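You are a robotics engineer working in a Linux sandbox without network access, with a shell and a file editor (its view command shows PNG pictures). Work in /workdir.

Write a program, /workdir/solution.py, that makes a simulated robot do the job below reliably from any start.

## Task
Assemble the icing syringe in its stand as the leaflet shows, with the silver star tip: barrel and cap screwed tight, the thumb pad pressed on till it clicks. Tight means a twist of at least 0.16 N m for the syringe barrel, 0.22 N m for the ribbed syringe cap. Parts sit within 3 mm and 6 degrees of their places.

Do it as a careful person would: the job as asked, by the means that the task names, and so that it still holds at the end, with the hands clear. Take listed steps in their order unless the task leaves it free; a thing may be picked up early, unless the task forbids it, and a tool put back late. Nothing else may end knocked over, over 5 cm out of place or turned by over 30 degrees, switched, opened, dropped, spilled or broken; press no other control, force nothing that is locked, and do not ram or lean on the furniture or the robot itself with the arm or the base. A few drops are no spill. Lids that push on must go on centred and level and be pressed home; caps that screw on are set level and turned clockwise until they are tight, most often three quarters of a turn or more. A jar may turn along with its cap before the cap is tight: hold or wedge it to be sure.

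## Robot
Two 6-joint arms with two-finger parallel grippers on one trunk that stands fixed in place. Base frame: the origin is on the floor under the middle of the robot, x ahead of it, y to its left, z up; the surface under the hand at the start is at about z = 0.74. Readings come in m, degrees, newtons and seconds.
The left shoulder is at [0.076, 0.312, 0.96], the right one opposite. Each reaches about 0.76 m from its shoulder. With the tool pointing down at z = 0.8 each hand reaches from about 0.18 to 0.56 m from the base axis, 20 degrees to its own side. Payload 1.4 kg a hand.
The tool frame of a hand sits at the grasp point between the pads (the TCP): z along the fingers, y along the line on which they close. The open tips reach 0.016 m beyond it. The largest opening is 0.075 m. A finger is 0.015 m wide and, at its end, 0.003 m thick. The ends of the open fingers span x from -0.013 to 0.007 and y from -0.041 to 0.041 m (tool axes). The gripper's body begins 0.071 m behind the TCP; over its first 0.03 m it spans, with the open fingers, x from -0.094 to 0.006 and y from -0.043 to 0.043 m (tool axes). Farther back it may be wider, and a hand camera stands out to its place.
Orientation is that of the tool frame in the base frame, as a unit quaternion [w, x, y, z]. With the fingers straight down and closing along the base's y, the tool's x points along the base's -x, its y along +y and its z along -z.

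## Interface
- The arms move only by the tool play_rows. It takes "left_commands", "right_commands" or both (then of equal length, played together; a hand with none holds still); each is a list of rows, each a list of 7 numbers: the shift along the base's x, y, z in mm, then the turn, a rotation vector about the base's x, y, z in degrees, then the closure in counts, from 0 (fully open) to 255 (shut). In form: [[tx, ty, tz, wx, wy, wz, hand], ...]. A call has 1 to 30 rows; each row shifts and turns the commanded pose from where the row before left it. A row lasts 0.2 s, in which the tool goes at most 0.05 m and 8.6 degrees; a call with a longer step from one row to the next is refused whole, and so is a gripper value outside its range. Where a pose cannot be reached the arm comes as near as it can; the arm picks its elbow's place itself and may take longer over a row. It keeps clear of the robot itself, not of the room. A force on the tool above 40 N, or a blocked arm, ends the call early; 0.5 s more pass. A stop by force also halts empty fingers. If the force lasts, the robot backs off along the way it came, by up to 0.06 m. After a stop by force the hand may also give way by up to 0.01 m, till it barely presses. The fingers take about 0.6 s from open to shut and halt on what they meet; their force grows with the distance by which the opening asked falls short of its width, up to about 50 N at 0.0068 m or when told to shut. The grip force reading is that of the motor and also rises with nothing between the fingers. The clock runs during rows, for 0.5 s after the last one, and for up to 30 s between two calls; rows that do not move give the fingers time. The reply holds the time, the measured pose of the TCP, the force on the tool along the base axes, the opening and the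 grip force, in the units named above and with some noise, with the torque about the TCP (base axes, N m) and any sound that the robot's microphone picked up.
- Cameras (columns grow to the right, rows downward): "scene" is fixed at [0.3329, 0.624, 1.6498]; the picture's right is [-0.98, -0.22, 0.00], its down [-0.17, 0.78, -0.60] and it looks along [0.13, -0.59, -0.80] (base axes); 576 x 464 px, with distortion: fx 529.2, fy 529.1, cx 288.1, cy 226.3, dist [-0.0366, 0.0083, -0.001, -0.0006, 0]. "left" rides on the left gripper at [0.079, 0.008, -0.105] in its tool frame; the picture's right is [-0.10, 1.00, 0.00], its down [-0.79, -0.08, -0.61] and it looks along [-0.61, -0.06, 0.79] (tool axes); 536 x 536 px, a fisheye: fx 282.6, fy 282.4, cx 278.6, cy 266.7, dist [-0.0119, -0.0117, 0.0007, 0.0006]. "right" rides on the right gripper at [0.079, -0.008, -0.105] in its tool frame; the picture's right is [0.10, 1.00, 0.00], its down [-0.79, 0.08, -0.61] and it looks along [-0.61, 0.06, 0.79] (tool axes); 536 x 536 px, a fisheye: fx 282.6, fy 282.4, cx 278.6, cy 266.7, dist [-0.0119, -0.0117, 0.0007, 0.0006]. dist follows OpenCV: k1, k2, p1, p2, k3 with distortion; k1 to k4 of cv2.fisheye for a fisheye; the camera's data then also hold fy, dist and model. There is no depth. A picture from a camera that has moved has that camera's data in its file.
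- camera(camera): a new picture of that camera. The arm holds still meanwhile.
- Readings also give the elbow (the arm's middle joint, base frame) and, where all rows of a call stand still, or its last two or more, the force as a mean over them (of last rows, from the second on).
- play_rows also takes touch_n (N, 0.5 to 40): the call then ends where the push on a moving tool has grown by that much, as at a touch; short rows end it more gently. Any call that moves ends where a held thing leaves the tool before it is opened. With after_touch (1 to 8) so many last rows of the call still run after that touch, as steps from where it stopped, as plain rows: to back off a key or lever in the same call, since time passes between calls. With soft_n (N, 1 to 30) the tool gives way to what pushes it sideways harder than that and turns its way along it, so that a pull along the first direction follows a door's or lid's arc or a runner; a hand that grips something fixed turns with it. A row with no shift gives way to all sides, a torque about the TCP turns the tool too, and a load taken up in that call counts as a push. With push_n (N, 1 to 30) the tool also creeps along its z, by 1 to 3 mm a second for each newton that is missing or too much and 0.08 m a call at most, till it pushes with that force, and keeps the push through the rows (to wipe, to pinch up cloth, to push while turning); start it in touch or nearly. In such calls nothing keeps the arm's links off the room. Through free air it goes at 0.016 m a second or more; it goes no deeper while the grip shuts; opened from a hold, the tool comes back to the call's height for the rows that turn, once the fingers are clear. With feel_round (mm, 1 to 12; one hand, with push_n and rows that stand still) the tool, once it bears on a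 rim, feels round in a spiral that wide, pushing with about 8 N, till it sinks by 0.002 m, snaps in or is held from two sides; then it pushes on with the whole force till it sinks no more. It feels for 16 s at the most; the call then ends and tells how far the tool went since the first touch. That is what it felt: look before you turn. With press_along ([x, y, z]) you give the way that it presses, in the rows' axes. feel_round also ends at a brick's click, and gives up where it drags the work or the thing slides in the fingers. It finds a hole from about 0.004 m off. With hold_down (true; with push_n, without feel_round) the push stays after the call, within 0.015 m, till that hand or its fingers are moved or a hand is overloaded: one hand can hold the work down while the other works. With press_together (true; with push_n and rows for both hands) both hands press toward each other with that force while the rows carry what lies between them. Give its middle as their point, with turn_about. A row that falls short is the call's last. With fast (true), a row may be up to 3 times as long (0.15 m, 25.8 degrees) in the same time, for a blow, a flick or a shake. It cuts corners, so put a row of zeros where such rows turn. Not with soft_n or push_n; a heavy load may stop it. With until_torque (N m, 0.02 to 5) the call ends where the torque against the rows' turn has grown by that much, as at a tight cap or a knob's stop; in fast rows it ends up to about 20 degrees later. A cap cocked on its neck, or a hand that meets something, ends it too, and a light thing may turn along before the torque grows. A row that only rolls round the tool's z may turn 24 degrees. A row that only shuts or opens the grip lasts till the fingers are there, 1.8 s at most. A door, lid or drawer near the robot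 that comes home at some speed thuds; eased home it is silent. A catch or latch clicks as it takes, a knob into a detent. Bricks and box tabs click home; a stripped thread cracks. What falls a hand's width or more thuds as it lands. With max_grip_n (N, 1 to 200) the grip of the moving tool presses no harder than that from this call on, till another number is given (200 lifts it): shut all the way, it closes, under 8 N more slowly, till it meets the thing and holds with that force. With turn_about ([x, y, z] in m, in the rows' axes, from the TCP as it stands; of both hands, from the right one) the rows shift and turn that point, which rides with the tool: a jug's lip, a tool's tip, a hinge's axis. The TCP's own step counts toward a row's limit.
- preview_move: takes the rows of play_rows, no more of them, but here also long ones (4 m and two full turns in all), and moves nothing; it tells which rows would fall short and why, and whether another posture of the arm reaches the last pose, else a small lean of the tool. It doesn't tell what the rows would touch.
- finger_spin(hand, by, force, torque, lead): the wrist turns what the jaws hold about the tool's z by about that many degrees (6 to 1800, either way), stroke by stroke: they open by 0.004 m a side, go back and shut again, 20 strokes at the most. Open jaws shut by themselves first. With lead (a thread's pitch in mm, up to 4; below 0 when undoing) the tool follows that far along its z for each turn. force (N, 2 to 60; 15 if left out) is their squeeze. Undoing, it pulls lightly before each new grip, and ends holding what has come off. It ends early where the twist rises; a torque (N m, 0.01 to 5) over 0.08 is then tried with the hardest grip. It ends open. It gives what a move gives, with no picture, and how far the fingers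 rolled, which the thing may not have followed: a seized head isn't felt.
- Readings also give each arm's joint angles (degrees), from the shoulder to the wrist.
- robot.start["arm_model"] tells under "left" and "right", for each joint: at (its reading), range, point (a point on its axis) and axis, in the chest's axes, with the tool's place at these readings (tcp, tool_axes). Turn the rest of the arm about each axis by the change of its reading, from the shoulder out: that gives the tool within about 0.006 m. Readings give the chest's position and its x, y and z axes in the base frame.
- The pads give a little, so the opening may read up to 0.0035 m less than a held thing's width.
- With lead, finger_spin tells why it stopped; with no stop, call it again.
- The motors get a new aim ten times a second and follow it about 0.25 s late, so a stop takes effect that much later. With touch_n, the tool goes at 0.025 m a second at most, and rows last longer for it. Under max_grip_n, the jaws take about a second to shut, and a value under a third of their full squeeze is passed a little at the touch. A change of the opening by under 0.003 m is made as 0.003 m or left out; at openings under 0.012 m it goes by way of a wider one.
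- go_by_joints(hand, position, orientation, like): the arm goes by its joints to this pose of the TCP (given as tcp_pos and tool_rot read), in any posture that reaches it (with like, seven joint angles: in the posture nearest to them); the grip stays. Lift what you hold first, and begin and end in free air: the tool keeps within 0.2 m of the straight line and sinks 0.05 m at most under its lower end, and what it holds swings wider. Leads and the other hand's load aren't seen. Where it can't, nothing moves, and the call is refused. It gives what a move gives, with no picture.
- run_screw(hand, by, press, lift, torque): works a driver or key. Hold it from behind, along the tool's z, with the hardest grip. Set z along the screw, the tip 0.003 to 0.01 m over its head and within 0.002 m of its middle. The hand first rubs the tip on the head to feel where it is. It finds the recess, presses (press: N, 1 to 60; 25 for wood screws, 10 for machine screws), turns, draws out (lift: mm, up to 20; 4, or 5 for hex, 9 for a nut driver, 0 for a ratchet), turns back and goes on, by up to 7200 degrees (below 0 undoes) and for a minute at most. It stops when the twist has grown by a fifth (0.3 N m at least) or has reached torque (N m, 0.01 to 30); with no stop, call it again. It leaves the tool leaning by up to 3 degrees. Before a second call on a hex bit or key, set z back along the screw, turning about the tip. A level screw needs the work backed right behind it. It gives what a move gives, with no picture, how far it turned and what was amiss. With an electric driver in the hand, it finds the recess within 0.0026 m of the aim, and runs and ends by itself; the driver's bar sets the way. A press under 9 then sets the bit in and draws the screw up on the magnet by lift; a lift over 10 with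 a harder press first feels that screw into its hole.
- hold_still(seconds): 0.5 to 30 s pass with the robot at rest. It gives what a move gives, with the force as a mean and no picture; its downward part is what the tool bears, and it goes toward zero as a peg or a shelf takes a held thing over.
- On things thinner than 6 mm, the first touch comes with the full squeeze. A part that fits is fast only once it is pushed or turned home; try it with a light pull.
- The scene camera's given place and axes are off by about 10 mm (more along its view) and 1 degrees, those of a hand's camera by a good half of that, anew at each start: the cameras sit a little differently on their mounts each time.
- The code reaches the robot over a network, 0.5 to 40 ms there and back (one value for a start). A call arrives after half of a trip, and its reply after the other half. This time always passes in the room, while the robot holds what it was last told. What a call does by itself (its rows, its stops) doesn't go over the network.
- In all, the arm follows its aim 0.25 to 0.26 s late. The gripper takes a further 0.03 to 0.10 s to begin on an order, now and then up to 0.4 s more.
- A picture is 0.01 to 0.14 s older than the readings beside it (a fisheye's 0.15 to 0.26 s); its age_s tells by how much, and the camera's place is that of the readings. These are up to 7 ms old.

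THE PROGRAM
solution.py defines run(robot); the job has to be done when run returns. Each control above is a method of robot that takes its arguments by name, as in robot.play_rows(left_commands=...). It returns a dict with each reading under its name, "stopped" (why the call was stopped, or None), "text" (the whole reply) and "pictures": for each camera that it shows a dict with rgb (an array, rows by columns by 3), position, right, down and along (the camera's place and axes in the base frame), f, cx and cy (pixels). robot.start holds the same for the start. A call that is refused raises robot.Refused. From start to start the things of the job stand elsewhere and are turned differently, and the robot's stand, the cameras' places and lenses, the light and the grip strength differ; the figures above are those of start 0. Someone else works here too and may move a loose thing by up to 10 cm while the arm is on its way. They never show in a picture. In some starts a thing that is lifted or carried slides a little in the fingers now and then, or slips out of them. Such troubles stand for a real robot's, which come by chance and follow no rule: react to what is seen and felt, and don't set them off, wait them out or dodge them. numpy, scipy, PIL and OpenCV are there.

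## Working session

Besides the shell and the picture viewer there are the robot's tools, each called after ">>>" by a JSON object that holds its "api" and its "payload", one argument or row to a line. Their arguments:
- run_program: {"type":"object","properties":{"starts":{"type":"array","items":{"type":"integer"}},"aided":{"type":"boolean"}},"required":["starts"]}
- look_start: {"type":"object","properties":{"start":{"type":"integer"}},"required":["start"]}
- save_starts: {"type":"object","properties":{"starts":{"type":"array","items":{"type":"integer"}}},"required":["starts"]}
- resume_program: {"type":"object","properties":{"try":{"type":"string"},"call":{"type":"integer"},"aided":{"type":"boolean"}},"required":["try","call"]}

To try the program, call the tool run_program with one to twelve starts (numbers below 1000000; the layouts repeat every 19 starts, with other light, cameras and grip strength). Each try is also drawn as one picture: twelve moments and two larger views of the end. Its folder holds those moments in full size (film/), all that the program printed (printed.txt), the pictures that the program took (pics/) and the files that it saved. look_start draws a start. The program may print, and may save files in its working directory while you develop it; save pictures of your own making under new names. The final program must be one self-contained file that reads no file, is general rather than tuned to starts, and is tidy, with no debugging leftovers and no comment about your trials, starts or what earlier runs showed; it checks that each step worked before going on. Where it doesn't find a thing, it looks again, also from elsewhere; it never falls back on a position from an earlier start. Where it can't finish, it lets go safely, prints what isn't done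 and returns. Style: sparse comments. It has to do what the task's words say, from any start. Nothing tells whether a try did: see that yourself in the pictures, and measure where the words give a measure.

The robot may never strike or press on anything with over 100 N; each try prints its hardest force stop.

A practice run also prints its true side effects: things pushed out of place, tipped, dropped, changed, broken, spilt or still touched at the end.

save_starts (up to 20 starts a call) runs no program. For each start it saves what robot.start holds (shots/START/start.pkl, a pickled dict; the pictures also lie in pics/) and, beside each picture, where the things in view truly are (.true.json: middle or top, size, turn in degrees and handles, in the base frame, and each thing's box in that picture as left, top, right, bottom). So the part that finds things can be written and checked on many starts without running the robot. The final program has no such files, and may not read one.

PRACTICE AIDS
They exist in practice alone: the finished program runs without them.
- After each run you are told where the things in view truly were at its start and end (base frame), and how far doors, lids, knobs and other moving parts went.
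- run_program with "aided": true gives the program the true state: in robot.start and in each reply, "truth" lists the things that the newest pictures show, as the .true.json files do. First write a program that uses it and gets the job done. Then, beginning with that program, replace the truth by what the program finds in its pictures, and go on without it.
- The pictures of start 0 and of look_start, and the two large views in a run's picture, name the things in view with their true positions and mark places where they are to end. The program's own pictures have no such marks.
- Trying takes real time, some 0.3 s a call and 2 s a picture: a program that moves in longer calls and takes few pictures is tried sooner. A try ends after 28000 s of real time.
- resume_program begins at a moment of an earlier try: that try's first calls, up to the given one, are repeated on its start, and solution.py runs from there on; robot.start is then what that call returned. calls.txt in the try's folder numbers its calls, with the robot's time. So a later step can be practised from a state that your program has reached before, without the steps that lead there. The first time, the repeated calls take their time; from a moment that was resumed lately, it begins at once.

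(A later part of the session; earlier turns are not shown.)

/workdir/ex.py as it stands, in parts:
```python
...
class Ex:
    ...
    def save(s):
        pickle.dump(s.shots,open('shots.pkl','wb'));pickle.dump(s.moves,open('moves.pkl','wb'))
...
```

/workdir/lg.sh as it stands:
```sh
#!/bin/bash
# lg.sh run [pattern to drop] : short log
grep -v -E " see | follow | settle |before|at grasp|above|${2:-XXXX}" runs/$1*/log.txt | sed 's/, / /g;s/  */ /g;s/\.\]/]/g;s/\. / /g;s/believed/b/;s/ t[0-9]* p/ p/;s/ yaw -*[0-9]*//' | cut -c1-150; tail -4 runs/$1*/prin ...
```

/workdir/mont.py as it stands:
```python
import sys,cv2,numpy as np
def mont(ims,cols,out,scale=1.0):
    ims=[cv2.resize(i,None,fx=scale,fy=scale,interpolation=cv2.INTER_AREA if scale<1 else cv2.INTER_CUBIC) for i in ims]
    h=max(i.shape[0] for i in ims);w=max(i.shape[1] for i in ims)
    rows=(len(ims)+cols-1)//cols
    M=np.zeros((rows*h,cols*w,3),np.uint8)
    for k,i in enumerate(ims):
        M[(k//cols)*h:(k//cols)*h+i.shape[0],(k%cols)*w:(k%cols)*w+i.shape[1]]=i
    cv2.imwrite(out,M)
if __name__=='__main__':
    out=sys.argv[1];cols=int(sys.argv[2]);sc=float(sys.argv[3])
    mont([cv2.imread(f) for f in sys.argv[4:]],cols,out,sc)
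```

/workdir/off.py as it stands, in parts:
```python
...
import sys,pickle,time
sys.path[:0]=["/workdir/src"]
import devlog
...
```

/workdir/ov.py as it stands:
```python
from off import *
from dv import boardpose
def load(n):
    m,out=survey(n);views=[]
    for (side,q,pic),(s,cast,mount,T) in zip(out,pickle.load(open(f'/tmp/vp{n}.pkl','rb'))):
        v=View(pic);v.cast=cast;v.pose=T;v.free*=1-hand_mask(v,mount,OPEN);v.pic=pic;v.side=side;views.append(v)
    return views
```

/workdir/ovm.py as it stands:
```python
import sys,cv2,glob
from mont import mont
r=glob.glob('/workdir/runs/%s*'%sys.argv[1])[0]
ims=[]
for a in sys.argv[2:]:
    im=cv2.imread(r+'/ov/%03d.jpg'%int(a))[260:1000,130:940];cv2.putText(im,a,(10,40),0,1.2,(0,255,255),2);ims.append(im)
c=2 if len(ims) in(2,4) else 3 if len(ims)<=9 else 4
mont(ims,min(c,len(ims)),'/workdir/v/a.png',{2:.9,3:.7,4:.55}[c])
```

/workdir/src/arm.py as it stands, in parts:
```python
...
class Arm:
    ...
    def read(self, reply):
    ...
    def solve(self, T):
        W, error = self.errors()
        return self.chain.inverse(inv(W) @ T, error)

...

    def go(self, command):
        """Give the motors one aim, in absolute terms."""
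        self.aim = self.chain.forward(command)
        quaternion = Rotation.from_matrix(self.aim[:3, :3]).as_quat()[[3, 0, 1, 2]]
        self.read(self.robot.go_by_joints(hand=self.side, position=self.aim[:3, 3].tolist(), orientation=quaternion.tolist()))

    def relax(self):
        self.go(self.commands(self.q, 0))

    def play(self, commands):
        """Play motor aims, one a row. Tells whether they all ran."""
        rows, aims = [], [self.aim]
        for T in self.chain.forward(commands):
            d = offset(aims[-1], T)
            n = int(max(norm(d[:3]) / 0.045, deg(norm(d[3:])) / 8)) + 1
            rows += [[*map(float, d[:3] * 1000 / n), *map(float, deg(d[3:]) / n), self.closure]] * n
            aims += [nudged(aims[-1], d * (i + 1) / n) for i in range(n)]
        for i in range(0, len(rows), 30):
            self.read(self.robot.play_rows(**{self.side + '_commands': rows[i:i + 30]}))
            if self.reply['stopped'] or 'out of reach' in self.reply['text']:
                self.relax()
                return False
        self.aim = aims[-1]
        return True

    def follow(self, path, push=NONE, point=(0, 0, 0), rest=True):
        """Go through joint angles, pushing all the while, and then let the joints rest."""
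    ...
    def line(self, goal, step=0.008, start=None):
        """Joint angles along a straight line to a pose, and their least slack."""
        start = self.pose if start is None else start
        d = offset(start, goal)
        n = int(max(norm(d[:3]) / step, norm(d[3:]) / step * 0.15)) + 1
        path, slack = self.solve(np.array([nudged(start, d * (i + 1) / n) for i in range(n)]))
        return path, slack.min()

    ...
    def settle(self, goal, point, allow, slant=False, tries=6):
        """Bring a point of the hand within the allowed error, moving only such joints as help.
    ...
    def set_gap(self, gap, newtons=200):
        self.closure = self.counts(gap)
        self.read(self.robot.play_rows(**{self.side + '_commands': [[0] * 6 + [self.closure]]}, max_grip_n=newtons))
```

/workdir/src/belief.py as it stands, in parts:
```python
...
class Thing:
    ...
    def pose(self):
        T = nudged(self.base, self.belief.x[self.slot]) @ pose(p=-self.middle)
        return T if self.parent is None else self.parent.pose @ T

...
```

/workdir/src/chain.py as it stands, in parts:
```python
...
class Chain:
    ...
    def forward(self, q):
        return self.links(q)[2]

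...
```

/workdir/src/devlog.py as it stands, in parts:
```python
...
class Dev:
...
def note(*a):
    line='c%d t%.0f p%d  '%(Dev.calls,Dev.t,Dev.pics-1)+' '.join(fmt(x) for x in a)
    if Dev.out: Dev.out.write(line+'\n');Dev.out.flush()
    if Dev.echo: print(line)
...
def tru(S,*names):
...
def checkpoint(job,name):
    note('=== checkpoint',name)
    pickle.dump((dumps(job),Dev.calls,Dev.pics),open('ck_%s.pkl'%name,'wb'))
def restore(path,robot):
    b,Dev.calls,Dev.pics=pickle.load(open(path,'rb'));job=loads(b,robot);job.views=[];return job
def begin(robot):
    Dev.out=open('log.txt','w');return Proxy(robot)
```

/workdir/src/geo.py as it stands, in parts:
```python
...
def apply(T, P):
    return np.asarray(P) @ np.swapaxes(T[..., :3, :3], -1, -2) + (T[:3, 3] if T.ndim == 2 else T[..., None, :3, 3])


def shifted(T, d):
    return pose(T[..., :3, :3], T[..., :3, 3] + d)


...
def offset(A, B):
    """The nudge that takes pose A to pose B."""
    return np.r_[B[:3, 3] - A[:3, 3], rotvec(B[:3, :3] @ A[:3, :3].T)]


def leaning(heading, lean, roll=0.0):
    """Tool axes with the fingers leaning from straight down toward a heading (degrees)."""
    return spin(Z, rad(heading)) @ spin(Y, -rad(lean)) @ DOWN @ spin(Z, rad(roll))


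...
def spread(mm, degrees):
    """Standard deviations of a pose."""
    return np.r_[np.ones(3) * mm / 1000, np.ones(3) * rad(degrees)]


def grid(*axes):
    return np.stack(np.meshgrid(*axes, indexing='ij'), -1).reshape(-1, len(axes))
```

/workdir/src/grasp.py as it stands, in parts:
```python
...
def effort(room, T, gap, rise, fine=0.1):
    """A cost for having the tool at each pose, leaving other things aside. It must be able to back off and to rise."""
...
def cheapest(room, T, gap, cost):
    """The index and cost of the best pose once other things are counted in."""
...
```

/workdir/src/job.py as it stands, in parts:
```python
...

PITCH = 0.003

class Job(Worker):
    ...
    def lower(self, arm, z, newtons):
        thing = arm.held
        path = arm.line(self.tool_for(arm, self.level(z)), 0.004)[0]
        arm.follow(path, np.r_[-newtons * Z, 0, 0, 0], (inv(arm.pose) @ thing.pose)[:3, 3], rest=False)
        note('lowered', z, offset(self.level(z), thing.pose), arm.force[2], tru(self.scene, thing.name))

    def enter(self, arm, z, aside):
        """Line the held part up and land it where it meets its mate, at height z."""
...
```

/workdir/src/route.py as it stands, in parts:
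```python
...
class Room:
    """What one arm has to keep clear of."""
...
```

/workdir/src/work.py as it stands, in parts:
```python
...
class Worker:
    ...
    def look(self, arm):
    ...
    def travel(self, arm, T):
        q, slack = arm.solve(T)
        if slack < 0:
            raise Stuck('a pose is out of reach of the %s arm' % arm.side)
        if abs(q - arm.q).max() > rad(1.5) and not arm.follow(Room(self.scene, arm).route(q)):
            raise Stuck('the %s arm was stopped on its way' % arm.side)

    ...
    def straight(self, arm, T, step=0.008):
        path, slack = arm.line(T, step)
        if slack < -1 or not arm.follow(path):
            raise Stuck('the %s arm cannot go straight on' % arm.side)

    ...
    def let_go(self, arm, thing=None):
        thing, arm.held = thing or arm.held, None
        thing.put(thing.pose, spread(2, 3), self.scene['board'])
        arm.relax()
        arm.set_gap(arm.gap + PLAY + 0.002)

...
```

```bash
cd /workdir
python - <<'E'
s=open('/workdir/src/job.py').read()
s+='''
    def steady_plunger(self, arm):
        """Grip the stem from the side with the fingers resting on the cap, so that no push reaches the roll."""
        stand, gap = self.scene['stand'], 0.012 + PLAY
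        heading, lean = grid(np.arange(0, 360, 5), [72, 78, 84]).T
        R = leaning(heading, lean)
        G = pose(R, np.outer(CAP_TOP - R[:, 2] @ [0.007, 0, 0.0155], Z) - 0.005 * R[:, :, 2] * [1, 1, 0])
        room = Room(self.scene, arm, [self.scene['plunger'], self.scene['cap']], False)
        cost, (i,) = cheapest(room, stand.pose @ G, gap, effort(room, stand.pose @ G, gap, 0.01) + (84 - lean) / 50)
        note('steady', cost, lean[i], deg(arm.solve(stand.pose @ G[i])[0]).round().tolist())
        arm.set_gap(gap)
        self.travel(arm, shifted(stand.pose @ G[i] @ BACK, 0.005 * Z))
        self.look(arm)
        self.straight(arm, shifted(stand.pose @ G[i] @ pose(p=[0, 0, -0.02]), 0.005 * Z))
        self.look(arm)
        self.straight(arm, shifted(stand.pose @ G[i], 0.005 * Z), 0.004)
        self.look(arm)
        above = shifted(stand.pose @ G[i], 0.003 * Z)
        arm.settle(above, above[:3, 3], spread(np.array([1.5, 1.5, 2]), 2))
        note('over cap', offset(stand.pose @ G[i], arm.pose))
        arm.follow(arm.line(shifted(stand.pose @ G[i], -0.002 * Z), 0.003)[0], np.r_[-0.5 * Z, 0, 0, 0], rest=False)
        note('on cap', offset(stand.pose @ G[i], arm.pose), arm.force, tru(self.scene, 'plunger'))
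        arm.set_gap(0, 50)
        note('held', arm.gap, offset(stand.pose @ G[i], arm.pose), tru(self.scene, 'plunger'))
        self.look(arm)
'''
s=s.replace("PITCH = 0.003","PITCH, CAP_TOP = 0.003, 0.1945")
open('/workdir/src/job.py','w').write(s)
E
cat > solution.py <<'E'
import sys,os
os.environ['OMP_NUM_THREADS']=os.environ['OPENBLAS_NUM_THREADS']='1'
sys.path[:0]=['/workdir/src']
from devlog import *
from job import *
def run(robot):
    robot=begin(robot)
    w=restore('/workdir/runs/034_start1/ck_overpad.pkl',robot);w.__class__=Job
    left,arm=w.scene.arms
    w.scene['cap'].put(w.scene['stand'].pose@pose(p=[0,0,.1775]),spread(.3,.5),w.scene['stand'])
    w.straight(arm,shifted(arm.pose,0.04*Z))
    w.steady_plunger(left);checkpoint(w,'steady')
    w.straight(arm,shifted(arm.pose,-0.04*Z))
    arm.set_gap(0,50)
    w.enter(arm,0.241,(0,0));checkpoint(w,'onpad')
    for f in (0,3,6,9,12,15,18,22,26,30):
        w.lower(arm,0.233,f);note(f,tru(w.scene,'plunger'))
        if 'click' in arm.reply['text']: break
    arm.relax();w.let_go(arm);w.straight(arm,arm.pose@BACK);w.look(arm);note(tru(w.scene,'pad','plunger'))
    left.relax();left.set_gap(0.03);w.straight(left,shifted(left.pose@BACK,0.005*Z));w.look(left);note(tru(w.scene,'pad','plunger'))
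E
```

```text
(no output)
```

>>> {"api": "resume_program", "payload": {
  "try": "runs/034_start1",
  "call": 632,
  "aided": true
}}

```text
start 1: the program crashed; ended at 1021 s after 21 calls; force stops 0; side effects: syringe plunger is still touched; syringe pad is still touched; picture: runs/035_start1/film.png
truly, at the start (base frame, m): syringe stand middle [0.507, 0.015, 0.782], turned -179.0 degrees; six-sided syringe nose middle [0.573, 0.199, 0.765], turned 12.0 degrees; collared star tip middle [0.477, 0.221, 0.776], turned 9.0 degrees; chilled buttercream roll middle [0.562, 0.369, 0.781], turned -111.0 degrees; syringe plunger middle [0.515, -0.355, 0.792], turned 176.0 degrees; winged finger grip middle [0.559, -0.204, 0.754], turned -79.0 degrees; syringe barrel middle [0.46, 0.32, 0.772], turned 109.0 degrees; ribbed syringe cap middle [0.522, -0.3, 0.758], turned -90.0 degrees; thumb pad middle [0.59, -0.324, 0.76], turned -45.0 degrees; collared plain tip middle [0.522, 0.237, 0.781], turned -90.0 degrees
truly, at the end (base frame, m): syringe stand middle [0.276, -0.026, 0.772], turned 120.0 degrees; six-sided syringe nose middle [0.276, -0.026, 0.811], turned -61.0 degrees; collared star tip middle [0.276, -0.026, 0.808], turned -146.0 degrees; chilled buttercream roll middle [0.278, -0.026, 0.866], turned -93.0 degrees; syringe plunger middle [0.276, -0.026, 0.939], turned -152.0 degrees; winged finger grip middle [0.277, -0.026, 0.913], turned 105.0 degrees; syringe barrel middle [0.276, -0.026, 0.872], turned 66.0 degrees; ribbed syringe cap middle [0.276, -0.026, 0.926], turned 140.0 degrees; thumb pad middle [0.276, -0.027, 0.994], turned 0.0 degrees; syringe parts board middle [0.522, 0.0, 0.763], turned -90.0 degrees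; collared plain tip middle [0.522, 0.237, 0.78], turned -90.0 degrees
Traceback (most recent call last):
  File "solution.py", line 15, in run
    w.enter(arm,0.241,(0,0));checkpoint(w,'onpad')
    ~~~~~~~^^^^^^^^^^^^^^^^^
  File "/workdir/src/job.py", line 46, in enter
    self.land(arm, self.level(z, aside), np.zeros(3), 0.003, 1.5)
    ~~~~~~~~~^^^^^^^^^^^^^^^^^^^^^^^^^^^^^^^^^^^^^^^^^^^^^^^^^^^^
  File "/workdir/src/work.py", line 137, in land
    arm.go(arm.commands(q, np.eye(6)[1], np.r_[-newtons * Z, 0, 0, 0], apply(inv(arm.pose), point)))
    ~~~~~~^^^^^^^^^^^^^^^^^^^^^^^^^^^^^^^^^^^^^^^^^^^^^^^^^^^^^^^^^^^^^^^^^^^^^^^^^^^^^^^^^^^^^^^^^^
  File "/workdir/src/arm.py", line 93, in go
    self.read(self.robot.go_by_joints(hand=self.side, position=self.aim[:3, 3].tolist(), orientation=quaternion.tolist()))
              ~~~~~~~~~~~~~~~~~~~~~~~^^^^^^^^^^^^^^^^^^^^^^^^^^^^^^^^^^^^^^^^^^^^^^^^^^^^^^^^^^^^^^^^^^^^^^^^^^^^^^^^^^^^
  File "/workdir/src/devlog.py", line 48, in call
    r=f(**k);Dev.calls+=1;Dev.t=r.get('t',Dev.t);Dev.last=r
Refused: it found no way there; nothing moved
```

```bash
cd /workdir && ./lg.sh 035
```

```text
c633 p134 steady 1.345 84 [-50.0 -1.0 72.0 -156.0 -14.0 1.0]
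c643 p137 over cap [-0.2 0.4 1.6 | 0.7 0.3 -0.0]
c644 p137 on cap [-0.3 -0.1 -0.2 | -0.4 -0.0 -0.0] [ 0.2 -0.3 3.4] plunger true [ 1 0 199] tilt 0 b [-0.3 -0.1 199.8]
c645 p137 held 0.0107 [-0.5 -0.6 -0.2 | -0.5 -0.2 -0.0] plunger true [ 1 0 199] tilt 0 b [-0.3 -0.1 199.8]
c646 p138 === checkpoint steady
           ~~~~~~~~~~~~^^
Refused: it found no way there; nothing moved
```

```bash
cd /workdir && python ovm.py 035 136 138 139 140; tail -8 runs/035*/log.txt | cut -c1-200; ls runs/035*/film; python -c "
from PIL import Image
im=Image.open('runs/035_start1/film.png');print(im.size);im.crop((0,600,1280,1000)).save('v/b.png')"
```

```text
c649 t1017 p139     see r tab0.71/93 boa0.81/207 blo0.74/33 lea0.64/93 sta0.62/303 nos0.20/96 tip0.69/10 bar0.48/165 rol0.13/50 plu0.75/86 gri0.67/117 cap0.76/118 pad0.80/94
c649 t1017 p139  before [-2.2 -1.3 16.2 | -1.0 -0.4 0.5]  pad true [ -2.  -2. 267.] yaw -120 tilt 1, believed [-2.8, -1.3, 267.1]
c650 t1019 p139        follow r 2 miss [0.04, -0.15, -0.08, 0.1, 0.21, 0.17] way [-1, -1, 1, -1, 1, -1] F [0.8, 0.1, 0.7]
c650 t1019 p139        settle [0.7 -0.4 -1.2 | -0.2 -0.0 -0.3]
c651 t1019 p140     see r tab0.77/91 boa0.76/203 blo0.73/49 lea0.62/91 sta0.62/314 nos0.23/99 tip0.43/11 bar0.43/177 rol0.18/57 plu0.67/86 gri0.71/120 cap0.77/121 pad0.78/94
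c651 t1019 p140  before [-1.8 -0.4 11.2 | 1.3 -1.3 0.4]  pad true [ -2.  -1. 262.] yaw -120 tilt 3, believed [-2.4, -0.7, 262.1]
c652 t1021 p140        follow r 2 miss [0.11, 0.18, -0.02, 0.14, -0.13, 0.08] way [-1, 1, 0, 0, 0, -1] F [1.0, -0.1, -0.2]
c652 t1021 p140        settle [0.5 0.3 1.1 | 0.3 -0.1 -0.1]
00_836s.png
01_836s.png
02_881s.png
03_881s.png
04_881s.png
05_928s.png
06_928s.png
07_978s.png
08_978s.png
09_978s.png
10_1021s.png
11_1021s.png
(1280, 1000)
```

View /workdir/v/a.png

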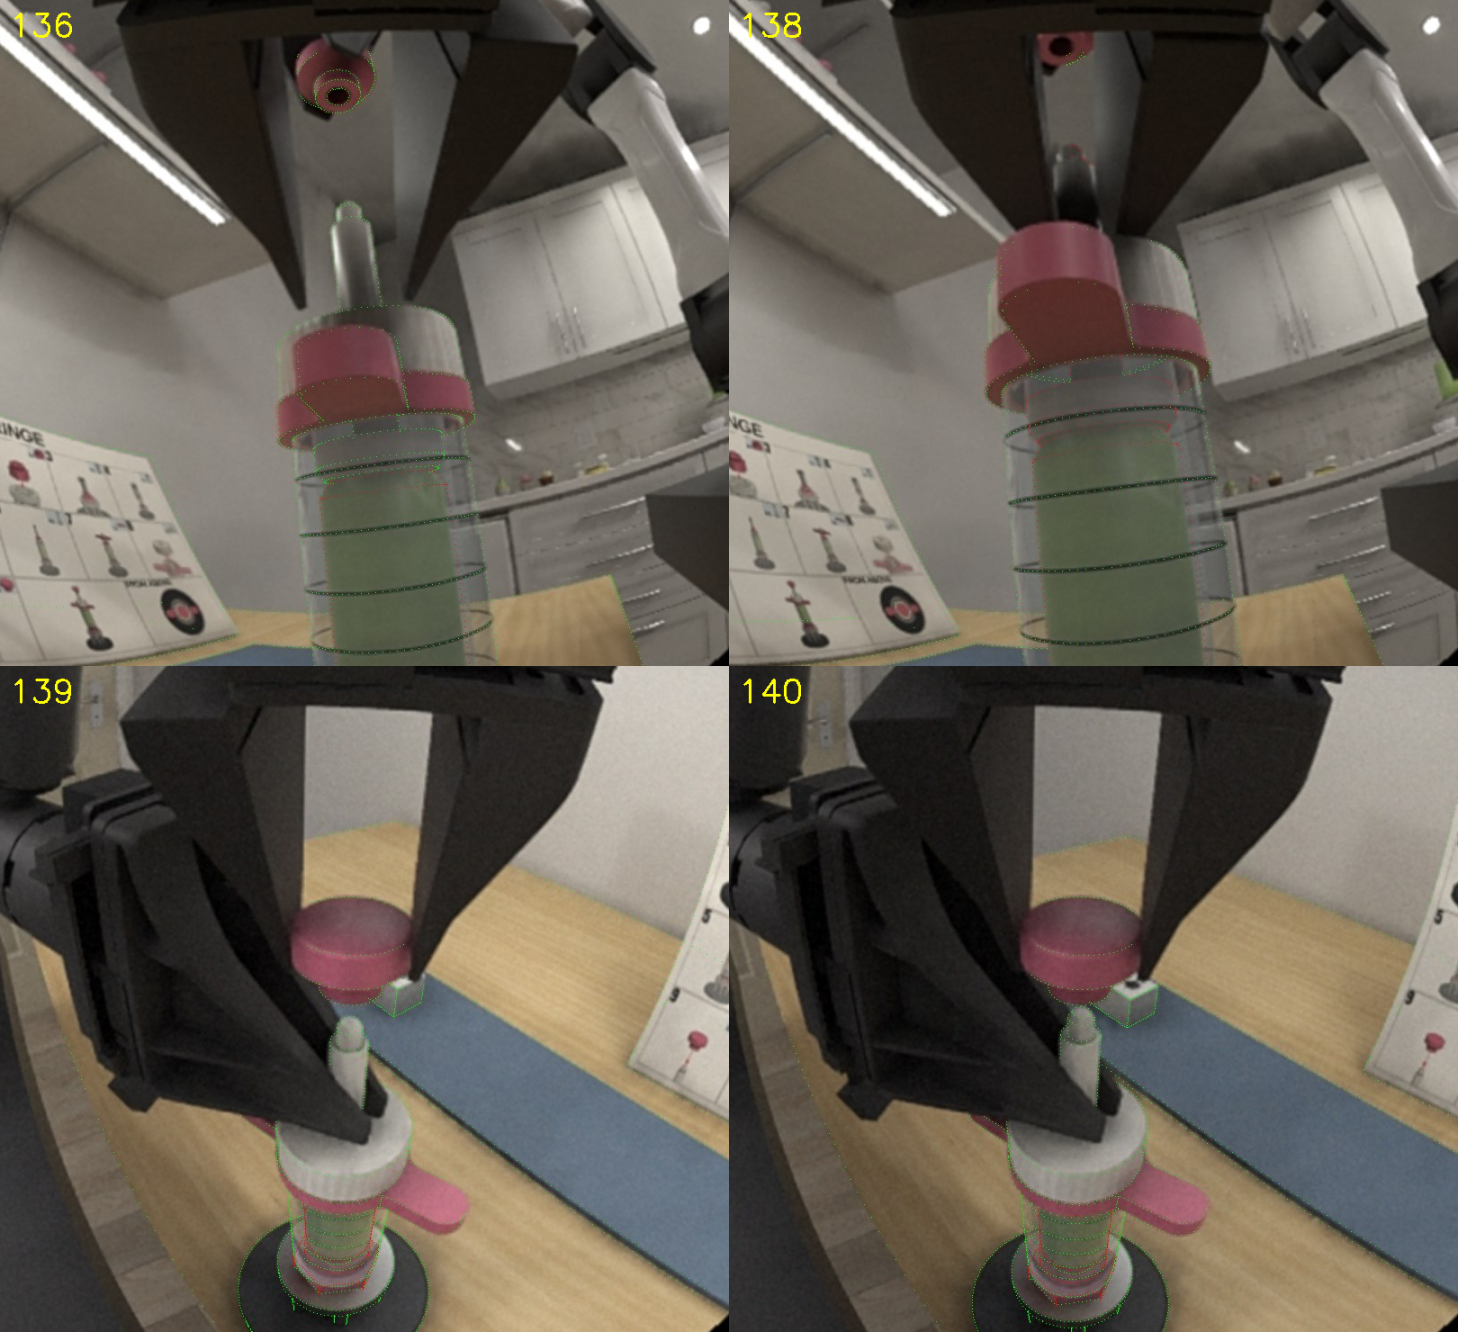

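View /workdir/v/b.png

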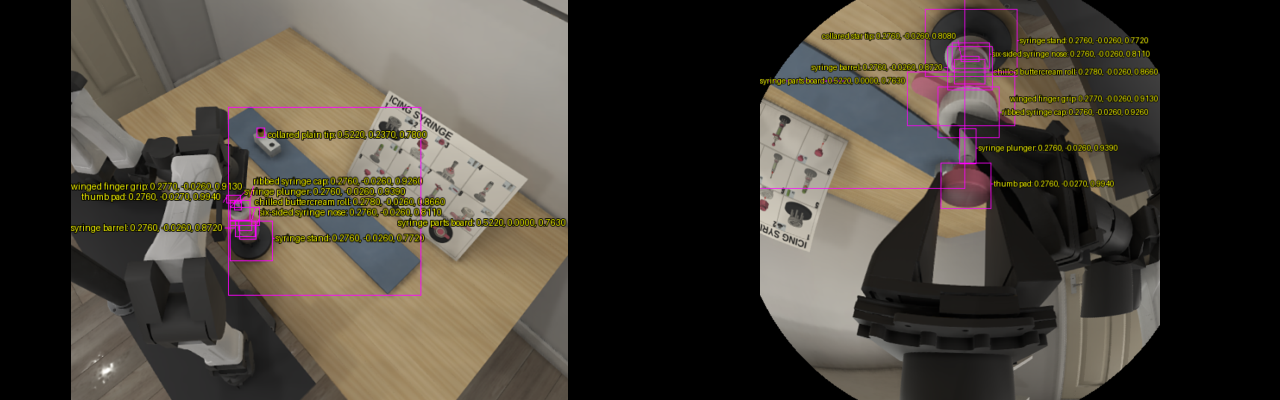

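```bash
cd /workdir && python - <<'E'
s=open('/workdir/src/arm.py').read()
a=s.index("    def go(self");b=s.index("    def relax")
s=s[:a]+'''    def go(self, command):
        """Give the motors one aim, in absolute terms. Close to the other hand only rows are accepted."""
        aim = self.chain.forward(command)
        quaternion = Rotation.from_matrix(aim[:3, :3]).as_quat()[[3, 0, 1, 2]]
        try:
            self.read(self.robot.go_by_joints(hand=self.side, position=aim[:3, 3].tolist(), orientation=quaternion.tolist()))
            self.aim = aim
        except self.robot.Refused:
            note('REFUSED')
            self.play(command[None], False)

'''+s[b:]
s=s.replace("def play(self, commands):","def play(self, commands, recover=True):")
s=s.replace('''                self.relax()
                return False''','''                self.aim = self.chain.forward(self.q)
                if recover:
                    self.relax()
                return False''')
open('/workdir/src/arm.py','w').write(s)
s=open('/workdir/solution.py').read()
s=s.replace("runs/034_start1/ck_overpad","runs/035_start1/ck_steady")
s=s[:s.index("    w.scene['cap']")]+s[s.index("    w.straight(arm,shifted(arm.pose,-0.04"):]
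open('/workdir/solution.py','w').write(s)
E
```

```text
(no output)
```

>>> {"api": "resume_program", "payload": {
  "try": "runs/035_start1",
  "call": 646,
  "aided": true
}}

```text
start 1: the program ran to its end; ended at 1050 s after 40 calls; force stops 0; side effects: none; picture: runs/036_start1/film.png
truly, at the start (base frame, m): syringe stand middle [0.507, 0.015, 0.782], turned -179.0 degrees; six-sided syringe nose middle [0.573, 0.199, 0.765], turned 12.0 degrees; collared star tip middle [0.477, 0.221, 0.776], turned 9.0 degrees; chilled buttercream roll middle [0.562, 0.369, 0.781], turned -111.0 degrees; syringe plunger middle [0.515, -0.355, 0.792], turned 176.0 degrees; winged finger grip middle [0.559, -0.204, 0.754], turned -79.0 degrees; syringe barrel middle [0.46, 0.32, 0.772], turned 109.0 degrees; ribbed syringe cap middle [0.522, -0.3, 0.758], turned -90.0 degrees; thumb pad middle [0.59, -0.324, 0.76], turned -45.0 degrees; collared plain tip middle [0.522, 0.237, 0.781], turned -90.0 degrees
truly, at the end (base frame, m): syringe stand middle [0.276, -0.026, 0.772], turned 120.0 degrees; six-sided syringe nose middle [0.276, -0.026, 0.811], turned -61.0 degrees; collared star tip middle [0.276, -0.026, 0.808], turned -145.0 degrees; chilled buttercream roll middle [0.278, -0.025, 0.866], turned -94.0 degrees; syringe plunger middle [0.276, -0.026, 0.939], turned -151.0 degrees; winged finger grip middle [0.277, -0.026, 0.913], turned 105.0 degrees; syringe barrel middle [0.276, -0.026, 0.872], turned 67.0 degrees; ribbed syringe cap middle [0.276, -0.026, 0.926], turned 140.0 degrees; thumb pad middle [0.276, -0.026, 0.984], turned 15.0 degrees; syringe parts board middle [0.522, 0.0, 0.763], turned -90.0 degrees; collared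 plain tip middle [0.522, 0.237, 0.78], turned -90.0 degrees
```

```bash
cd /workdir && ./lg.sh 036
```

```text
c664 p140 REFUSED
c665 p140 landed [-0.9 0.6 -4.0 | -0.4 0.4 0.3] pad true [ 0 0 247] tilt 1 b [-1.2 0.6 246.9]
c665 p140 === checkpoint onpad
c666 p140 lowered 0.233 [-0.1 0.2 2.7 | 0.3 -0.3 0.2] 2.6 pad true [ 0 0 245] tilt 1 b [-0.5 0.1 245.7]
c666 p140 0 plunger true [ 0 0 199] tilt 0 b [-0.1 0.3 199.8]
c667 p140 lowered 0.233 [-0.9 0.6 1.2 | 0.1 -0.2 0.3] 7 pad true [ 0 0 245] tilt 1 b [-1.3 0.5 244.2]
c667 p140 3 plunger true [ 0 0 199] tilt 0 b [-0.1 0.3 199.8]
c668 p140 lowered 0.233 [-0.6 0.1 0.9 | 0.1 -0.1 0.3] 6.3 pad true [ 0 0 245] tilt 1 b [-1.0 -0.0 243.9]
c668 p140 6 plunger true [ 0 0 199] tilt 0 b [-0.1 0.3 199.8]
c669 p140 lowered 0.233 [-1.1 0.2 0.3 | 0.1 0.1 0.2] 9.1 pad true [ 0 0 245] tilt 1 b [-1.4 0.1 243.3]
c669 p140 9 plunger true [ 0 0 199] tilt 0 b [-0.1 0.3 199.8]
c670 p140 lowered 0.233 [-1.1 -0.1 0.2 | 0.0 0.1 0.2] 11.1 pad true [ 0 0 245] tilt 1 b [-1.5 -0.1 243.1]
c670 p140 12 plunger true [ 0 0 199] tilt 0 b [-0.1 0.3 199.8]
c671 p140 lowered 0.233 [-1.3 -0.3 -0.4 | 0.1 0.3 0.2] 12.9 pad true [ 0 0 244] tilt 1 b [-1.6 -0.4 242.6]
c671 p140 15 plunger true [ 0 0 199] tilt 0 b [-0.1 0.3 199.8]
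c672 p140 lowered 0.233 [-3.1 0.3 -0.8 | -0.0 0.4 0.5] 14.7 pad true [ 0 0 244] tilt 1 b [-3.4 0.3 242.2]
c672 p140 18 plunger true [ 0 0 199] tilt 0 b [-0.1 0.3 199.8]
c673 p140 lowered 0.233 [-1.6 -0.7 -1.4 | -0.3 0.6 0.2] 18.1 pad true [ 0 0 244] tilt 1 b [-1.8 -0.7 241.5]
c673 p140 22 plunger true [ 0 0 199] tilt 0 b [-0.1 0.3 199.8]
c674 p140 lowered 0.233 [-4.8 -2.0 -6.0 | -0.8 1.0 0.5] 23.6 pad true [ 0 0 244] tilt 2 b [-4.9 -2.0 237.0]
c674 p140 26 plunger true [ 0 0 198] tilt 0 b [-0.1 0.3 199.8]
c675 p140 lowered 0.233 [-3.2 -2.0 -5.5 | -0.7 1.1 0.3] 20.4 pad true [ 0 0 244] tilt 2 b [-3.3 -1.9 237.5]
c675 p140 30 plunger true [ 0 0 198] tilt 0 b [-0.1 0.3 199.8]
c675 p140 REFUSED
c680 p141 pad true [ 0 0 244] tilt 0 b [-1.0 0.7 244.1] plunger true [ 0 0 199] yaw -272 tilt 0 believed [-0.2 0.4 199.8]
c684 p142 pad true [ 0 0 244] tilt 0 b [-1.3 0.5 244.5] plunger true [ 0 0 199] yaw -271 tilt 0 believed [-0.3 0.2 199.9]
```

```bash
cd /workdir
cat > solution.py <<'E'
import sys,os
os.environ['OMP_NUM_THREADS']=os.environ['OPENBLAS_NUM_THREADS']='1'
sys.path[:0]=['/workdir/src']
from devlog import *
from job import *
def run(robot):
    robot=begin(robot)
    w=restore('/workdir/runs/036_start1/ck_onpad.pkl',robot);w.__class__=Job;Dev.calls=680
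    left,arm=w.scene.arms;S=w.scene['stand'];pad=w.scene['pad']
    arm.held=None;pad.put(S.pose@pose(p=[0,0,.2345]),spread(1,1),S)
    arm.read(robot.start);arm.relax();arm.set_gap(0,10)
    tip=np.array([0.004,0,0.015]);top=apply(pad.pose,[0,0,0.02]);d=top-arm.chain.base
    R=leaning(deg(np.arctan2(d[1],d[0])),10);T=pose(R,top-R@tip)
    w.straight(arm,shifted(T,0.02*Z));w.look(arm)
    top=apply(pad.pose,[0,0,0.02]);T=pose(R,top-R@tip)
    w.straight(arm,shifted(T,0.004*Z));note(offset(T,arm.pose),deg(arm.q).round().tolist())
    checkpoint(w,'overtop')
    for f in (0,5,10,15,19,22,25,28,31,34,37,40):
        ok=arm.follow(arm.line(shifted(T,-0.001*Z))[0],np.r_[-f*Z,0,0,0],tip,rest=False)
        note(f,offset(T,arm.pose),arm.force.tolist(),tru(w.scene,'pad','plunger').replace('believed','#'))
        if 'click' in arm.reply['text'] or not ok: break
    w.straight(arm,shifted(T,0.03*Z));w.look(arm);note(tru(w.scene,'pad','plunger'))
    left.relax();left.set_gap(0.03);w.straight(left,shifted(left.pose@BACK,0.005*Z));w.look(left);note(tru(w.scene,'pad','plunger'))
E
```

```text
(no output)
```

>>> {"api": "resume_program", "payload": {
  "try": "runs/036_start1",
  "call": 680,
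  "aided": true
}}

```text
start 1: the program ran to its end; ended at 1072 s after 23 calls; force stops 0; side effects: none; picture: runs/037_start1/film.png
truly, at the start (base frame, m): syringe stand middle [0.507, 0.015, 0.782], turned -179.0 degrees; six-sided syringe nose middle [0.573, 0.199, 0.765], turned 12.0 degrees; collared star tip middle [0.477, 0.221, 0.776], turned 9.0 degrees; chilled buttercream roll middle [0.562, 0.369, 0.781], turned -111.0 degrees; syringe plunger middle [0.515, -0.355, 0.792], turned 176.0 degrees; winged finger grip middle [0.559, -0.204, 0.754], turned -79.0 degrees; syringe barrel middle [0.46, 0.32, 0.772], turned 109.0 degrees; ribbed syringe cap middle [0.522, -0.3, 0.758], turned -90.0 degrees; thumb pad middle [0.59, -0.324, 0.76], turned -45.0 degrees; collared plain tip middle [0.522, 0.237, 0.781], turned -90.0 degrees
truly, at the end (base frame, m): syringe stand middle [0.276, -0.026, 0.772], turned 120.0 degrees; six-sided syringe nose middle [0.276, -0.026, 0.811], turned -60.0 degrees; collared star tip middle [0.276, -0.026, 0.808], turned -145.0 degrees; chilled buttercream roll middle [0.277, -0.025, 0.866], turned -93.0 degrees; syringe plunger middle [0.276, -0.026, 0.939], turned -151.0 degrees; winged finger grip middle [0.277, -0.026, 0.913], turned 105.0 degrees; syringe barrel middle [0.276, -0.026, 0.872], turned 67.0 degrees; ribbed syringe cap middle [0.276, -0.026, 0.926], turned 140.0 degrees; thumb pad middle [0.276, -0.026, 0.983], turned 15.0 degrees; syringe parts board middle [0.522, 0.0, 0.763], turned -90.0 degrees; collared plain tip middle [0.522, 0.237, 0.78], turned -90.0 degrees
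```

```bash
cd /workdir && sed -i 's/# \[[^]]*\]//g' runs/037*/log.txt; ./lg.sh 037
```

```text
c685 p141 [-0.6 -0.3 4.7 | -0.0 -0.1 0.0] [52.0 17.0 -14.0 -15.0 1.0 0.0]
c685 p141 === checkpoint overtop
c686 p141 0 [0.8 -1.1 3.1 | 0.2 -0.3 -0.2] [2.5 3.9 6.3] pad true [ 0 0 244] tilt 0 plunger true [ 0 1 199] yaw -272 tilt 0 
c687 p141 5 [-0.9 0.6 1.7 | 0.2 -0.3 0.2] [2.3 0.7 10.8] pad true [ 0 0 244] tilt 1 plunger true [ 0 1 199] yaw -272 tilt 0 
c688 p141 10 [0.4 -1.1 0.8 | 0.0 -0.2 -0.2] [0.1 0.9 16.0] pad true [ -1 0 244] tilt 2 plunger true [ 0 1 199] yaw -272 tilt 0 
c689 p141 TEXT play_rows None heard: snap
c689 p141 15 [-0.6 0.5 -0.6 | 0.3 -0.1 0.1] [-0.7 -0.6 17.9] pad true [ 0 0 243] tilt 0 plunger true [ 0 1 198] yaw -272 tilt 0 
c690 p141 19 [0.4 -0.6 -0.4 | 0.3 -0.1 -0.2] [-2.0 -1.2 14.9] pad true [ 0 0 243] tilt 0 plunger true [ 0 1 198] yaw -272 tilt 0 
c691 p141 22 [-1.3 1.0 -0.9 | 0.1 0.1 0.2] [-0.8 -0.9 18.8] pad true [ -1 0 243] tilt 0 plunger true [ 0 1 198] yaw -272 tilt 0 
c692 p141 25 [0.2 -0.6 -1.5 | -0.1 0.2 -0.1] [-1.6 -0.5 22.8] pad true [ -1 0 243] tilt 0 plunger true [ 0 1 198] yaw -272 tilt 0 
c693 p141 28 [-2.3 0.2 -3.7 | -0.4 0.4 0.2] [-0.7 -0.7 24.4] pad true [ -1 0 243] tilt 0 plunger true [ 0 1 198] yaw -272 tilt 0 
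c694 p141 31 [0.2 -0.3 -2.0 | -0.1 0.2 -0.1] [-1.7 -0.3 22.8] pad true [ -1 0 243] tilt 0 plunger true [ 0 1 198] yaw -272 tilt 0 
c695 p141 34 [-2.2 0.6 -6.7 | -0.8 0.8 0.2] [-0.3 -1.5 28.2] pad true [ -1 0 243] tilt 0 plunger true [ 0 1 198] yaw -272 tilt 0 
c696 p141 37 [-0.1 -0.9 -6.5 | -0.8 0.6 -0.1] [-0.2 2.1 28.6] pad true [ -1 0 243] tilt 0 plunger true [ 0 0 198] yaw -272 tilt 0 
c697 p141 40 [-2.2 0.5 -6.8 | -0.8 0.7 0.3] [1.0 0.6 30.4] pad true [ -1 0 243] tilt 0 plunger true [ 0 0 198] yaw -272 tilt 0 
c699 p142 pad true [ 0 0 243] tilt 0 b [-1.5 0.1 243.7] plunger true [ 0 0 199] yaw -272 tilt 0 believed [-0.4 0.2 199.8]
c703 p143 pad true [ 0 0 243] tilt 0 b [-1.3 0.2 243.6] plunger true [ 0 0 199] yaw -271 tilt 0 believed [-0.4 0.1 199.9]
```

```bash
cd /workdir
cat src/find.py; cat t12.py; cat t10.py
```

```text
from belief import *

ROUND, HALF = range(0, 360, 15), range(0, 180, 15)
RESTS = {'stand': [(0, [0, 20, 40])],
         'grip': [(0, HALF)],
         'nose': [(0, [0, 20, 40]), (180, [0, 20, 40]), (90, ROUND[::2])],
         'pad': [(0, [0]), (180, [0]), (53, ROUND[::2])],
         'roll': [(0, [0]), (90, HALF)],
         'cap': [(0, [0]), (180, [0]), (90, ROUND[::2])],
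         'barrel': [(90, ROUND), (0, [0]), (180, [0])],
         'plunger': [(0, [0]), (99, ROUND), (66, ROUND)],
         'tip': [(0, [0]), (82, ROUND), (180, [0])]}


class Search:
    """Looks for things in a set of pictures whose viewpoints are known."""

    def __init__(self, views, known):
        self.views, self.known = views, []
        x, y, _ = known[0].pose[:3, 3]
        self.axes = x + np.arange(-0.28, 0.27, 0.006), y + np.arange(-0.6, 0.6, 0.006), np.arange(0.746, 0.805, 0.011)
        self.unclaimed = [v.free.copy() for v in views]
        self.pixels = [v.project(grid(*self.axes).reshape(len(self.axes[0]), -1, 3)) for v in views]
        self.filled = np.exp(-0.8 * sum(sample(v.free * (1 - v.cue('odd')), uv) for v, uv in zip(views, self.pixels)))
        for thing in known:
            self.claim(thing)

    def claim(self, thing):
        """Leave out of the search whatever a known thing accounts for."""
        self.known += [thing] * (thing.name != 'table')
        for view, mask in zip(self.views, self.unclaimed):
            uv = np.int32(view.project(apply(thing.pose, thing.shape.P)))
            if thing.name == 'table':
                d = view.lens.rays(np.dstack(np.indices(mask.shape)[::-1])[::4, ::4] + 1.5) @ view.pose[:3, :3].T
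                P = view.pose[:3, 3] + d * (TABLE - view.pose[2, 3]) / np.minimum(d[..., 2:], -1e-3)
                on = np.all(abs(P - thing.centre)[..., :2] < np.ptp(thing.shape.box, axis=0)[:2] / 2 - 0.02, -1)
                mask *= cv2.resize(np.float32(on), mask.shape[::-1])
            elif thing.name == 'board':
                for point in uv.tolist():
                    cv2.circle(mask, point, 5, 0, -1)
            else:
                cv2.fillConvexPoly(mask, cv2.convexHull(uv), 0)
                cv2.polylines(mask, [cv2.convexHull(uv)], True, 0, 11 if thing.name == 'leaflet' else 5)

    def places(self, thing, count):
        """The likeliest spots of the table for a part."""
        votes, voters = 0, 1.5
        for view, mask, uv in zip(self.views, self.unclaimed, self.pixels):
            votes, voters = votes + sample(view.cue(thing.colour or 'odd') * mask, uv), voters + sample(mask, uv)
        votes = (votes * self.filled / voters).reshape([len(a) for a in self.axes])
        votes = ndimage.gaussian_filter(np.sum(votes ** 2, 2), 0.35 * thing.size / 0.006)
        peaks = np.argwhere((votes == ndimage.maximum_filter(votes, 5)) & (votes > 0.08 * votes.max() + 1e-4))
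        peaks = peaks[np.argsort(-votes[tuple(peaks.T)])[:count]]
        return [np.array([self.axes[0][i], self.axes[1][j], 0.765]) for i, j in peaks]

    def nearest(self, thing, place, count=5):
        around = place + grid(*[[-0.4 * thing.size, 0.4 * thing.size]] * 2, [0])
        merit = [sample(v.free + mask, v.project(around)).mean() / norm(place - v.pose[:3, 3])
                 for v, mask in zip(self.views, self.unclaimed)]
        return [i for i in np.argsort(merit)[::-1][:count] if merit[i] > 0.5]

    def slide(self, thing, T, shifts, chosen):
        """The shift of pose T at which the thing's outline fits best, and how well."""
        total, weight = np.zeros(len(shifts)), np.full(len(shifts), 0.5)
        for i in chosen:
            view, C = self.views[i], inv(T) @ self.views[i].pose
            points = thing.shape.contours(C[:3, 3])
            points = [v[points[3] != 1 if thing.colour else slice(None)] for v in points]
            points = [v[::len(v) // 50 + 1] for v in points]
            across = np.float32(view.frame(C, points)[1])
            uv = view.project(apply(T, points[0]) + shifts[:, None])
            turn = np.stack([across[:, 0] ** 2 - across[:, 1] ** 2, 2 * across.prod(1)], 1)
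            cue = view.cue(thing.colour or 'odd')
            fit = np.sum(sample(view.grain(), uv) * turn, 2)
            step = sum(sample(cue, uv - k * across) - sample(cue, uv + k * across) for k in (1.5, 4)) / 2
            seen = 0.7 * sample(self.unclaimed[i], uv) + 0.3 * sample(view.free, uv)
            total += seen * fit @ np.full(len(turn), 2 / len(turn)) + seen * step @ (points[3] == 0) / (sum(points[3] == 0) + 1)
            weight += seen.mean(1)
        best = np.argmax(total / weight)
        return total[best] / weight[best], shifted(T, shifts[best])

    def refine(self, thing, T, chosen, sigma, reaches=(9, 7, 5, 4, 3, 3, 3)):
        """Fit the edges in all chosen pictures. Gives the share of edges that were found, and the pose."""
        screens = [screen(t) for t in self.known if not t.shape.clear and
                   (t.name == 'board' or norm(t.centre - apply(T, thing.middle)) < t.size + thing.size + 0.08)]
        sightings = [Sighting(self.views[i], thing, screens) for i in chosen]
        start, x = T @ pose(p=thing.middle), np.zeros(6)
        for reach in reaches:
            A = twists(np.eye(3), apply(T, thing.middle))
            H, g = map(sum, zip(*(s.measure(T, s.view.pose, reach, 8) for s in sightings)))
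            x += np.linalg.solve(A.T @ H @ A + np.diag(sigma ** -2), A.T @ g - x / sigma ** 2)
            T = nudged(start, x) @ pose(p=-thing.middle)
        counts = np.sqrt([s.count for s in sightings])
        fit = self.slide(thing, T, np.zeros((1, 3)), chosen)[0]
        return counts @ [s.score for s in sightings] / (counts.sum() + 3) + 0.4 * fit, T

    def leaflet(self, thing, board):
        shifts = grid(np.arange(-0.1, 0.1, 0.01), np.arange(-0.4, 0.4, 0.015), [0])
        centre = board.centre + [0.17, -0.1, -0.005]
        chosen = range(len(self.views))
        found = [self.slide(thing, pose(spin(Z, rad(a)) @ spin(X, np.pi / 2), centre), shifts, chosen) for a in range(-24, 25, 4)]
        T = max(found, key=lambda f: f[0])[1]
        return self.refine(thing, T, chosen, spread(np.array([20, 20, 1]), np.array([0.3, 0.3, 5])), (14, 10, 7, 5, 3, 3))

    def rivals(self, thing, T):
        """Poses that look much like the given one."""
        turns = [spin(X, np.pi)] * (thing.name in ('barrel', 'pad', 'nose', 'cap'))
        turns += [spin(Z, rad(a)) for a in (20, 40)] * (thing.name in ('nose', 'stand'))
        slips = (0, -0.014, 0.014) if thing.name == 'barrel' else (0,)
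        return [T @ pose(R, thing.middle - R @ thing.middle + slip * Z) for R in [np.eye(3)] + turns for slip in slips]

    def part(self, thing):
        """The pose of a part and the share of its edges that were found."""
        shifts = grid(*[np.linspace(-0.45, 0.45, 11) * thing.size] * 2, [0, BOARD - TABLE])
        places = [(place, self.nearest(thing, place)) for place in self.places(thing, 3)]
        best = 0, None, None
        for tilt, turns in RESTS[thing.name]:
            found = []
            for R in spin(Z, rad(turns)) @ spin(Y, rad(tilt)):
                skin = thing.shape.skin @ R.T
                for place, chosen in places:
                    T = pose(R, [*(place - skin.mean(0))[:2], TABLE - skin[:, 2].min()])
                    found.append((*self.slide(thing, T, shifts, chosen[:4]), chosen))
            found.sort(key=lambda f: -f[0])
            tried = [(*self.refine(thing, T, chosen, spread(8, 15)), chosen) for fit, T, chosen in found[:3]
                     if chosen and fit > 0.75 * found[0][0]]
            note(thing.name, tilt, np.round([p[0][:2] for p in places], 2).tolist(), np.round([f[0] for f in found[:4]], 2), np.round([f[0] for f in tried], 2))
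            best = max(tried + [best], key=lambda f: f[0])
            if best[0] > 0.85:
                break
        if best[1] is None:
            return 0, None
        tried = [self.refine(thing, T, best[2], spread(5, 10), (7, 5, 4, 3, 3)) for T in self.rivals(thing, best[1])]
        note('   rivals', np.round([f[0] for f in tried], 2))
        return max(tried + [best[:2]], key=lambda f: f[0])
"offline planner test"
from t10 import *
from grasp import *
def setup(n):
    r=Fake(n);S=Scene.__new__(Scene);S.belief=Belief();S.arms=[Arm(r,s,S.belief) for s in('left','right')]
    S.things={k:Thing(k,s,S.belief) for k,s in SH.items()}
    for k,T in pickle.load(open(f'/tmp/found{n}.pkl','rb')).items(): S[k].put(T,spread(0,0))
    return S
STEP=[('stand',None,.03,180),('nose',56,.025,180),('tip',41.8,.06,180),('barrel',76,.035,1),('roll',76+66,.055,180),('plunger',157,.045,180),('grip',168.3,.08,180),('cap',177,.075,1),('pad',233,.025,25)]
if __name__=='__main__':
  for n in map(int,sys.argv[1:]):
    S=setup(n);out='%2d'%n;t0=time.time()
    for k,z,rise,steep in STEP:
        t=S[k]
        if k=='stand': goal=pose(p=free_spots(S,t,[(0.32,-0.06)])[0]);out+=' (%.2f %.2f)'%tuple(goal[:2,3])
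        else: goal=S['stand'].pose@pose(p=[0,0,z/1000])
        goals=goal[None] if k!='grip' else goal@pose(spin(Z,rad(np.arange(0,180,15))))
        out+=' |'+k[:3]
        try:
            P=Plan(S,t,goals,rise,steep)
            for i in range(4):
                arm,G,w=P.pick();T=t.pose@G;arm.q=arm.solve(T)[0];arm.gap=w
                out+=' %s%.1f b%.0f l%.0f'%(arm.side[0].upper(),P.cost,angle(G[:3,2],-Z),angle(T[:3,2],-Z))
                dest,final=P.place(arm)
                if dest is None: raise Stuck('')
                t.put(dest,spread(0,0));out+='>%.0f'%angle((dest@G)[:3,2],-Z)
                if final: break
        except Stuck: out+=' STUCK!!!'
        t.put(goal if k!='roll' else S['stand'].pose@pose(p=[0,0,.095]),spread(0,0))
    print(out,'%.0fs'%(time.time()-t0),flush=True)
from ov import *
from find import *
NAMES={'stand':'syringe stand','nose':'six-sided syringe nose','tip':'collared star tip','barrel':'syringe barrel','roll':'chilled buttercream roll','plunger':'syringe plunger','grip':'winged finger grip','cap':'ribbed syringe cap','pad':'thumb pad'}
SH=shapes()
def go(n,verbose=False):
    devlog.Dev.echo=verbose
    V=load(n);b=Belief();th={k:Thing(k,s,b) for k,s in SH.items()}
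    for k in('table','board','block','plain tip'): th[k].put(boardpose(n),spread(0,0))
    t0=time.time();S=Search(V,[t for t in th.values() if t.known])
    sc,T=S.leaflet(th['leaflet'],th['board']);th['leaflet'].put(T,spread(0,0));S.claim(th['leaflet'])
    out='%2d leaf %.2f '%(n,sc)
    for k in RESTS:
        sc,T=S.part(th[k]);t=truth(n)[NAMES[k]]
        if T is None: out+=' %s NONE'%k;continue
        th[k].put(T,spread(0,0));S.claim(th[k])
        e=norm(th[k].centre-t['centre'])*1000;tilt=angle(T[:3,2],Z);et=abs(tilt-t['tilt'])
        if k in('roll','grip'): et=min(et,abs(180-tilt-t['tilt']))
        out+=' %s %.2f %.0f/%.0f%s'%(k[:3],sc,e,et,'!!' if e>4 or et>6 else '')
    print(out,'%.0fs'%(time.time()-t0),flush=True)
    if verbose:
        pass
    pickle.dump({k:t.pose for k,t in th.items() if t.known},open(f'/tmp/found{n}.pkl','wb'))
    return V,th
if __name__=='__main__':
    for n in map(int,sys.argv[1:]): go(n,len(sys.argv)<4)
def show(V,th,idx):
    ims=[]
    for i in idx:
        v=V[i];im=v.rgb[...,::-1].copy()
        for k,t in th.items():
            if t.known and k not in('table',):
                P=t.shape.contours(apply(inv(t.pose),v.pose[:3,3]))[0]
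                if len(P):
                    for u,w in v.project(apply(t.pose,P)): cv2.circle(im,(int(u+.5),int(w+.5)),0,(0,0,255) if k in('tip','barrel','plunger') else (0,255,0),-1)
        ims.append(cv2.rotate(im,cv2.ROTATE_180)[150:])
    return ims
```

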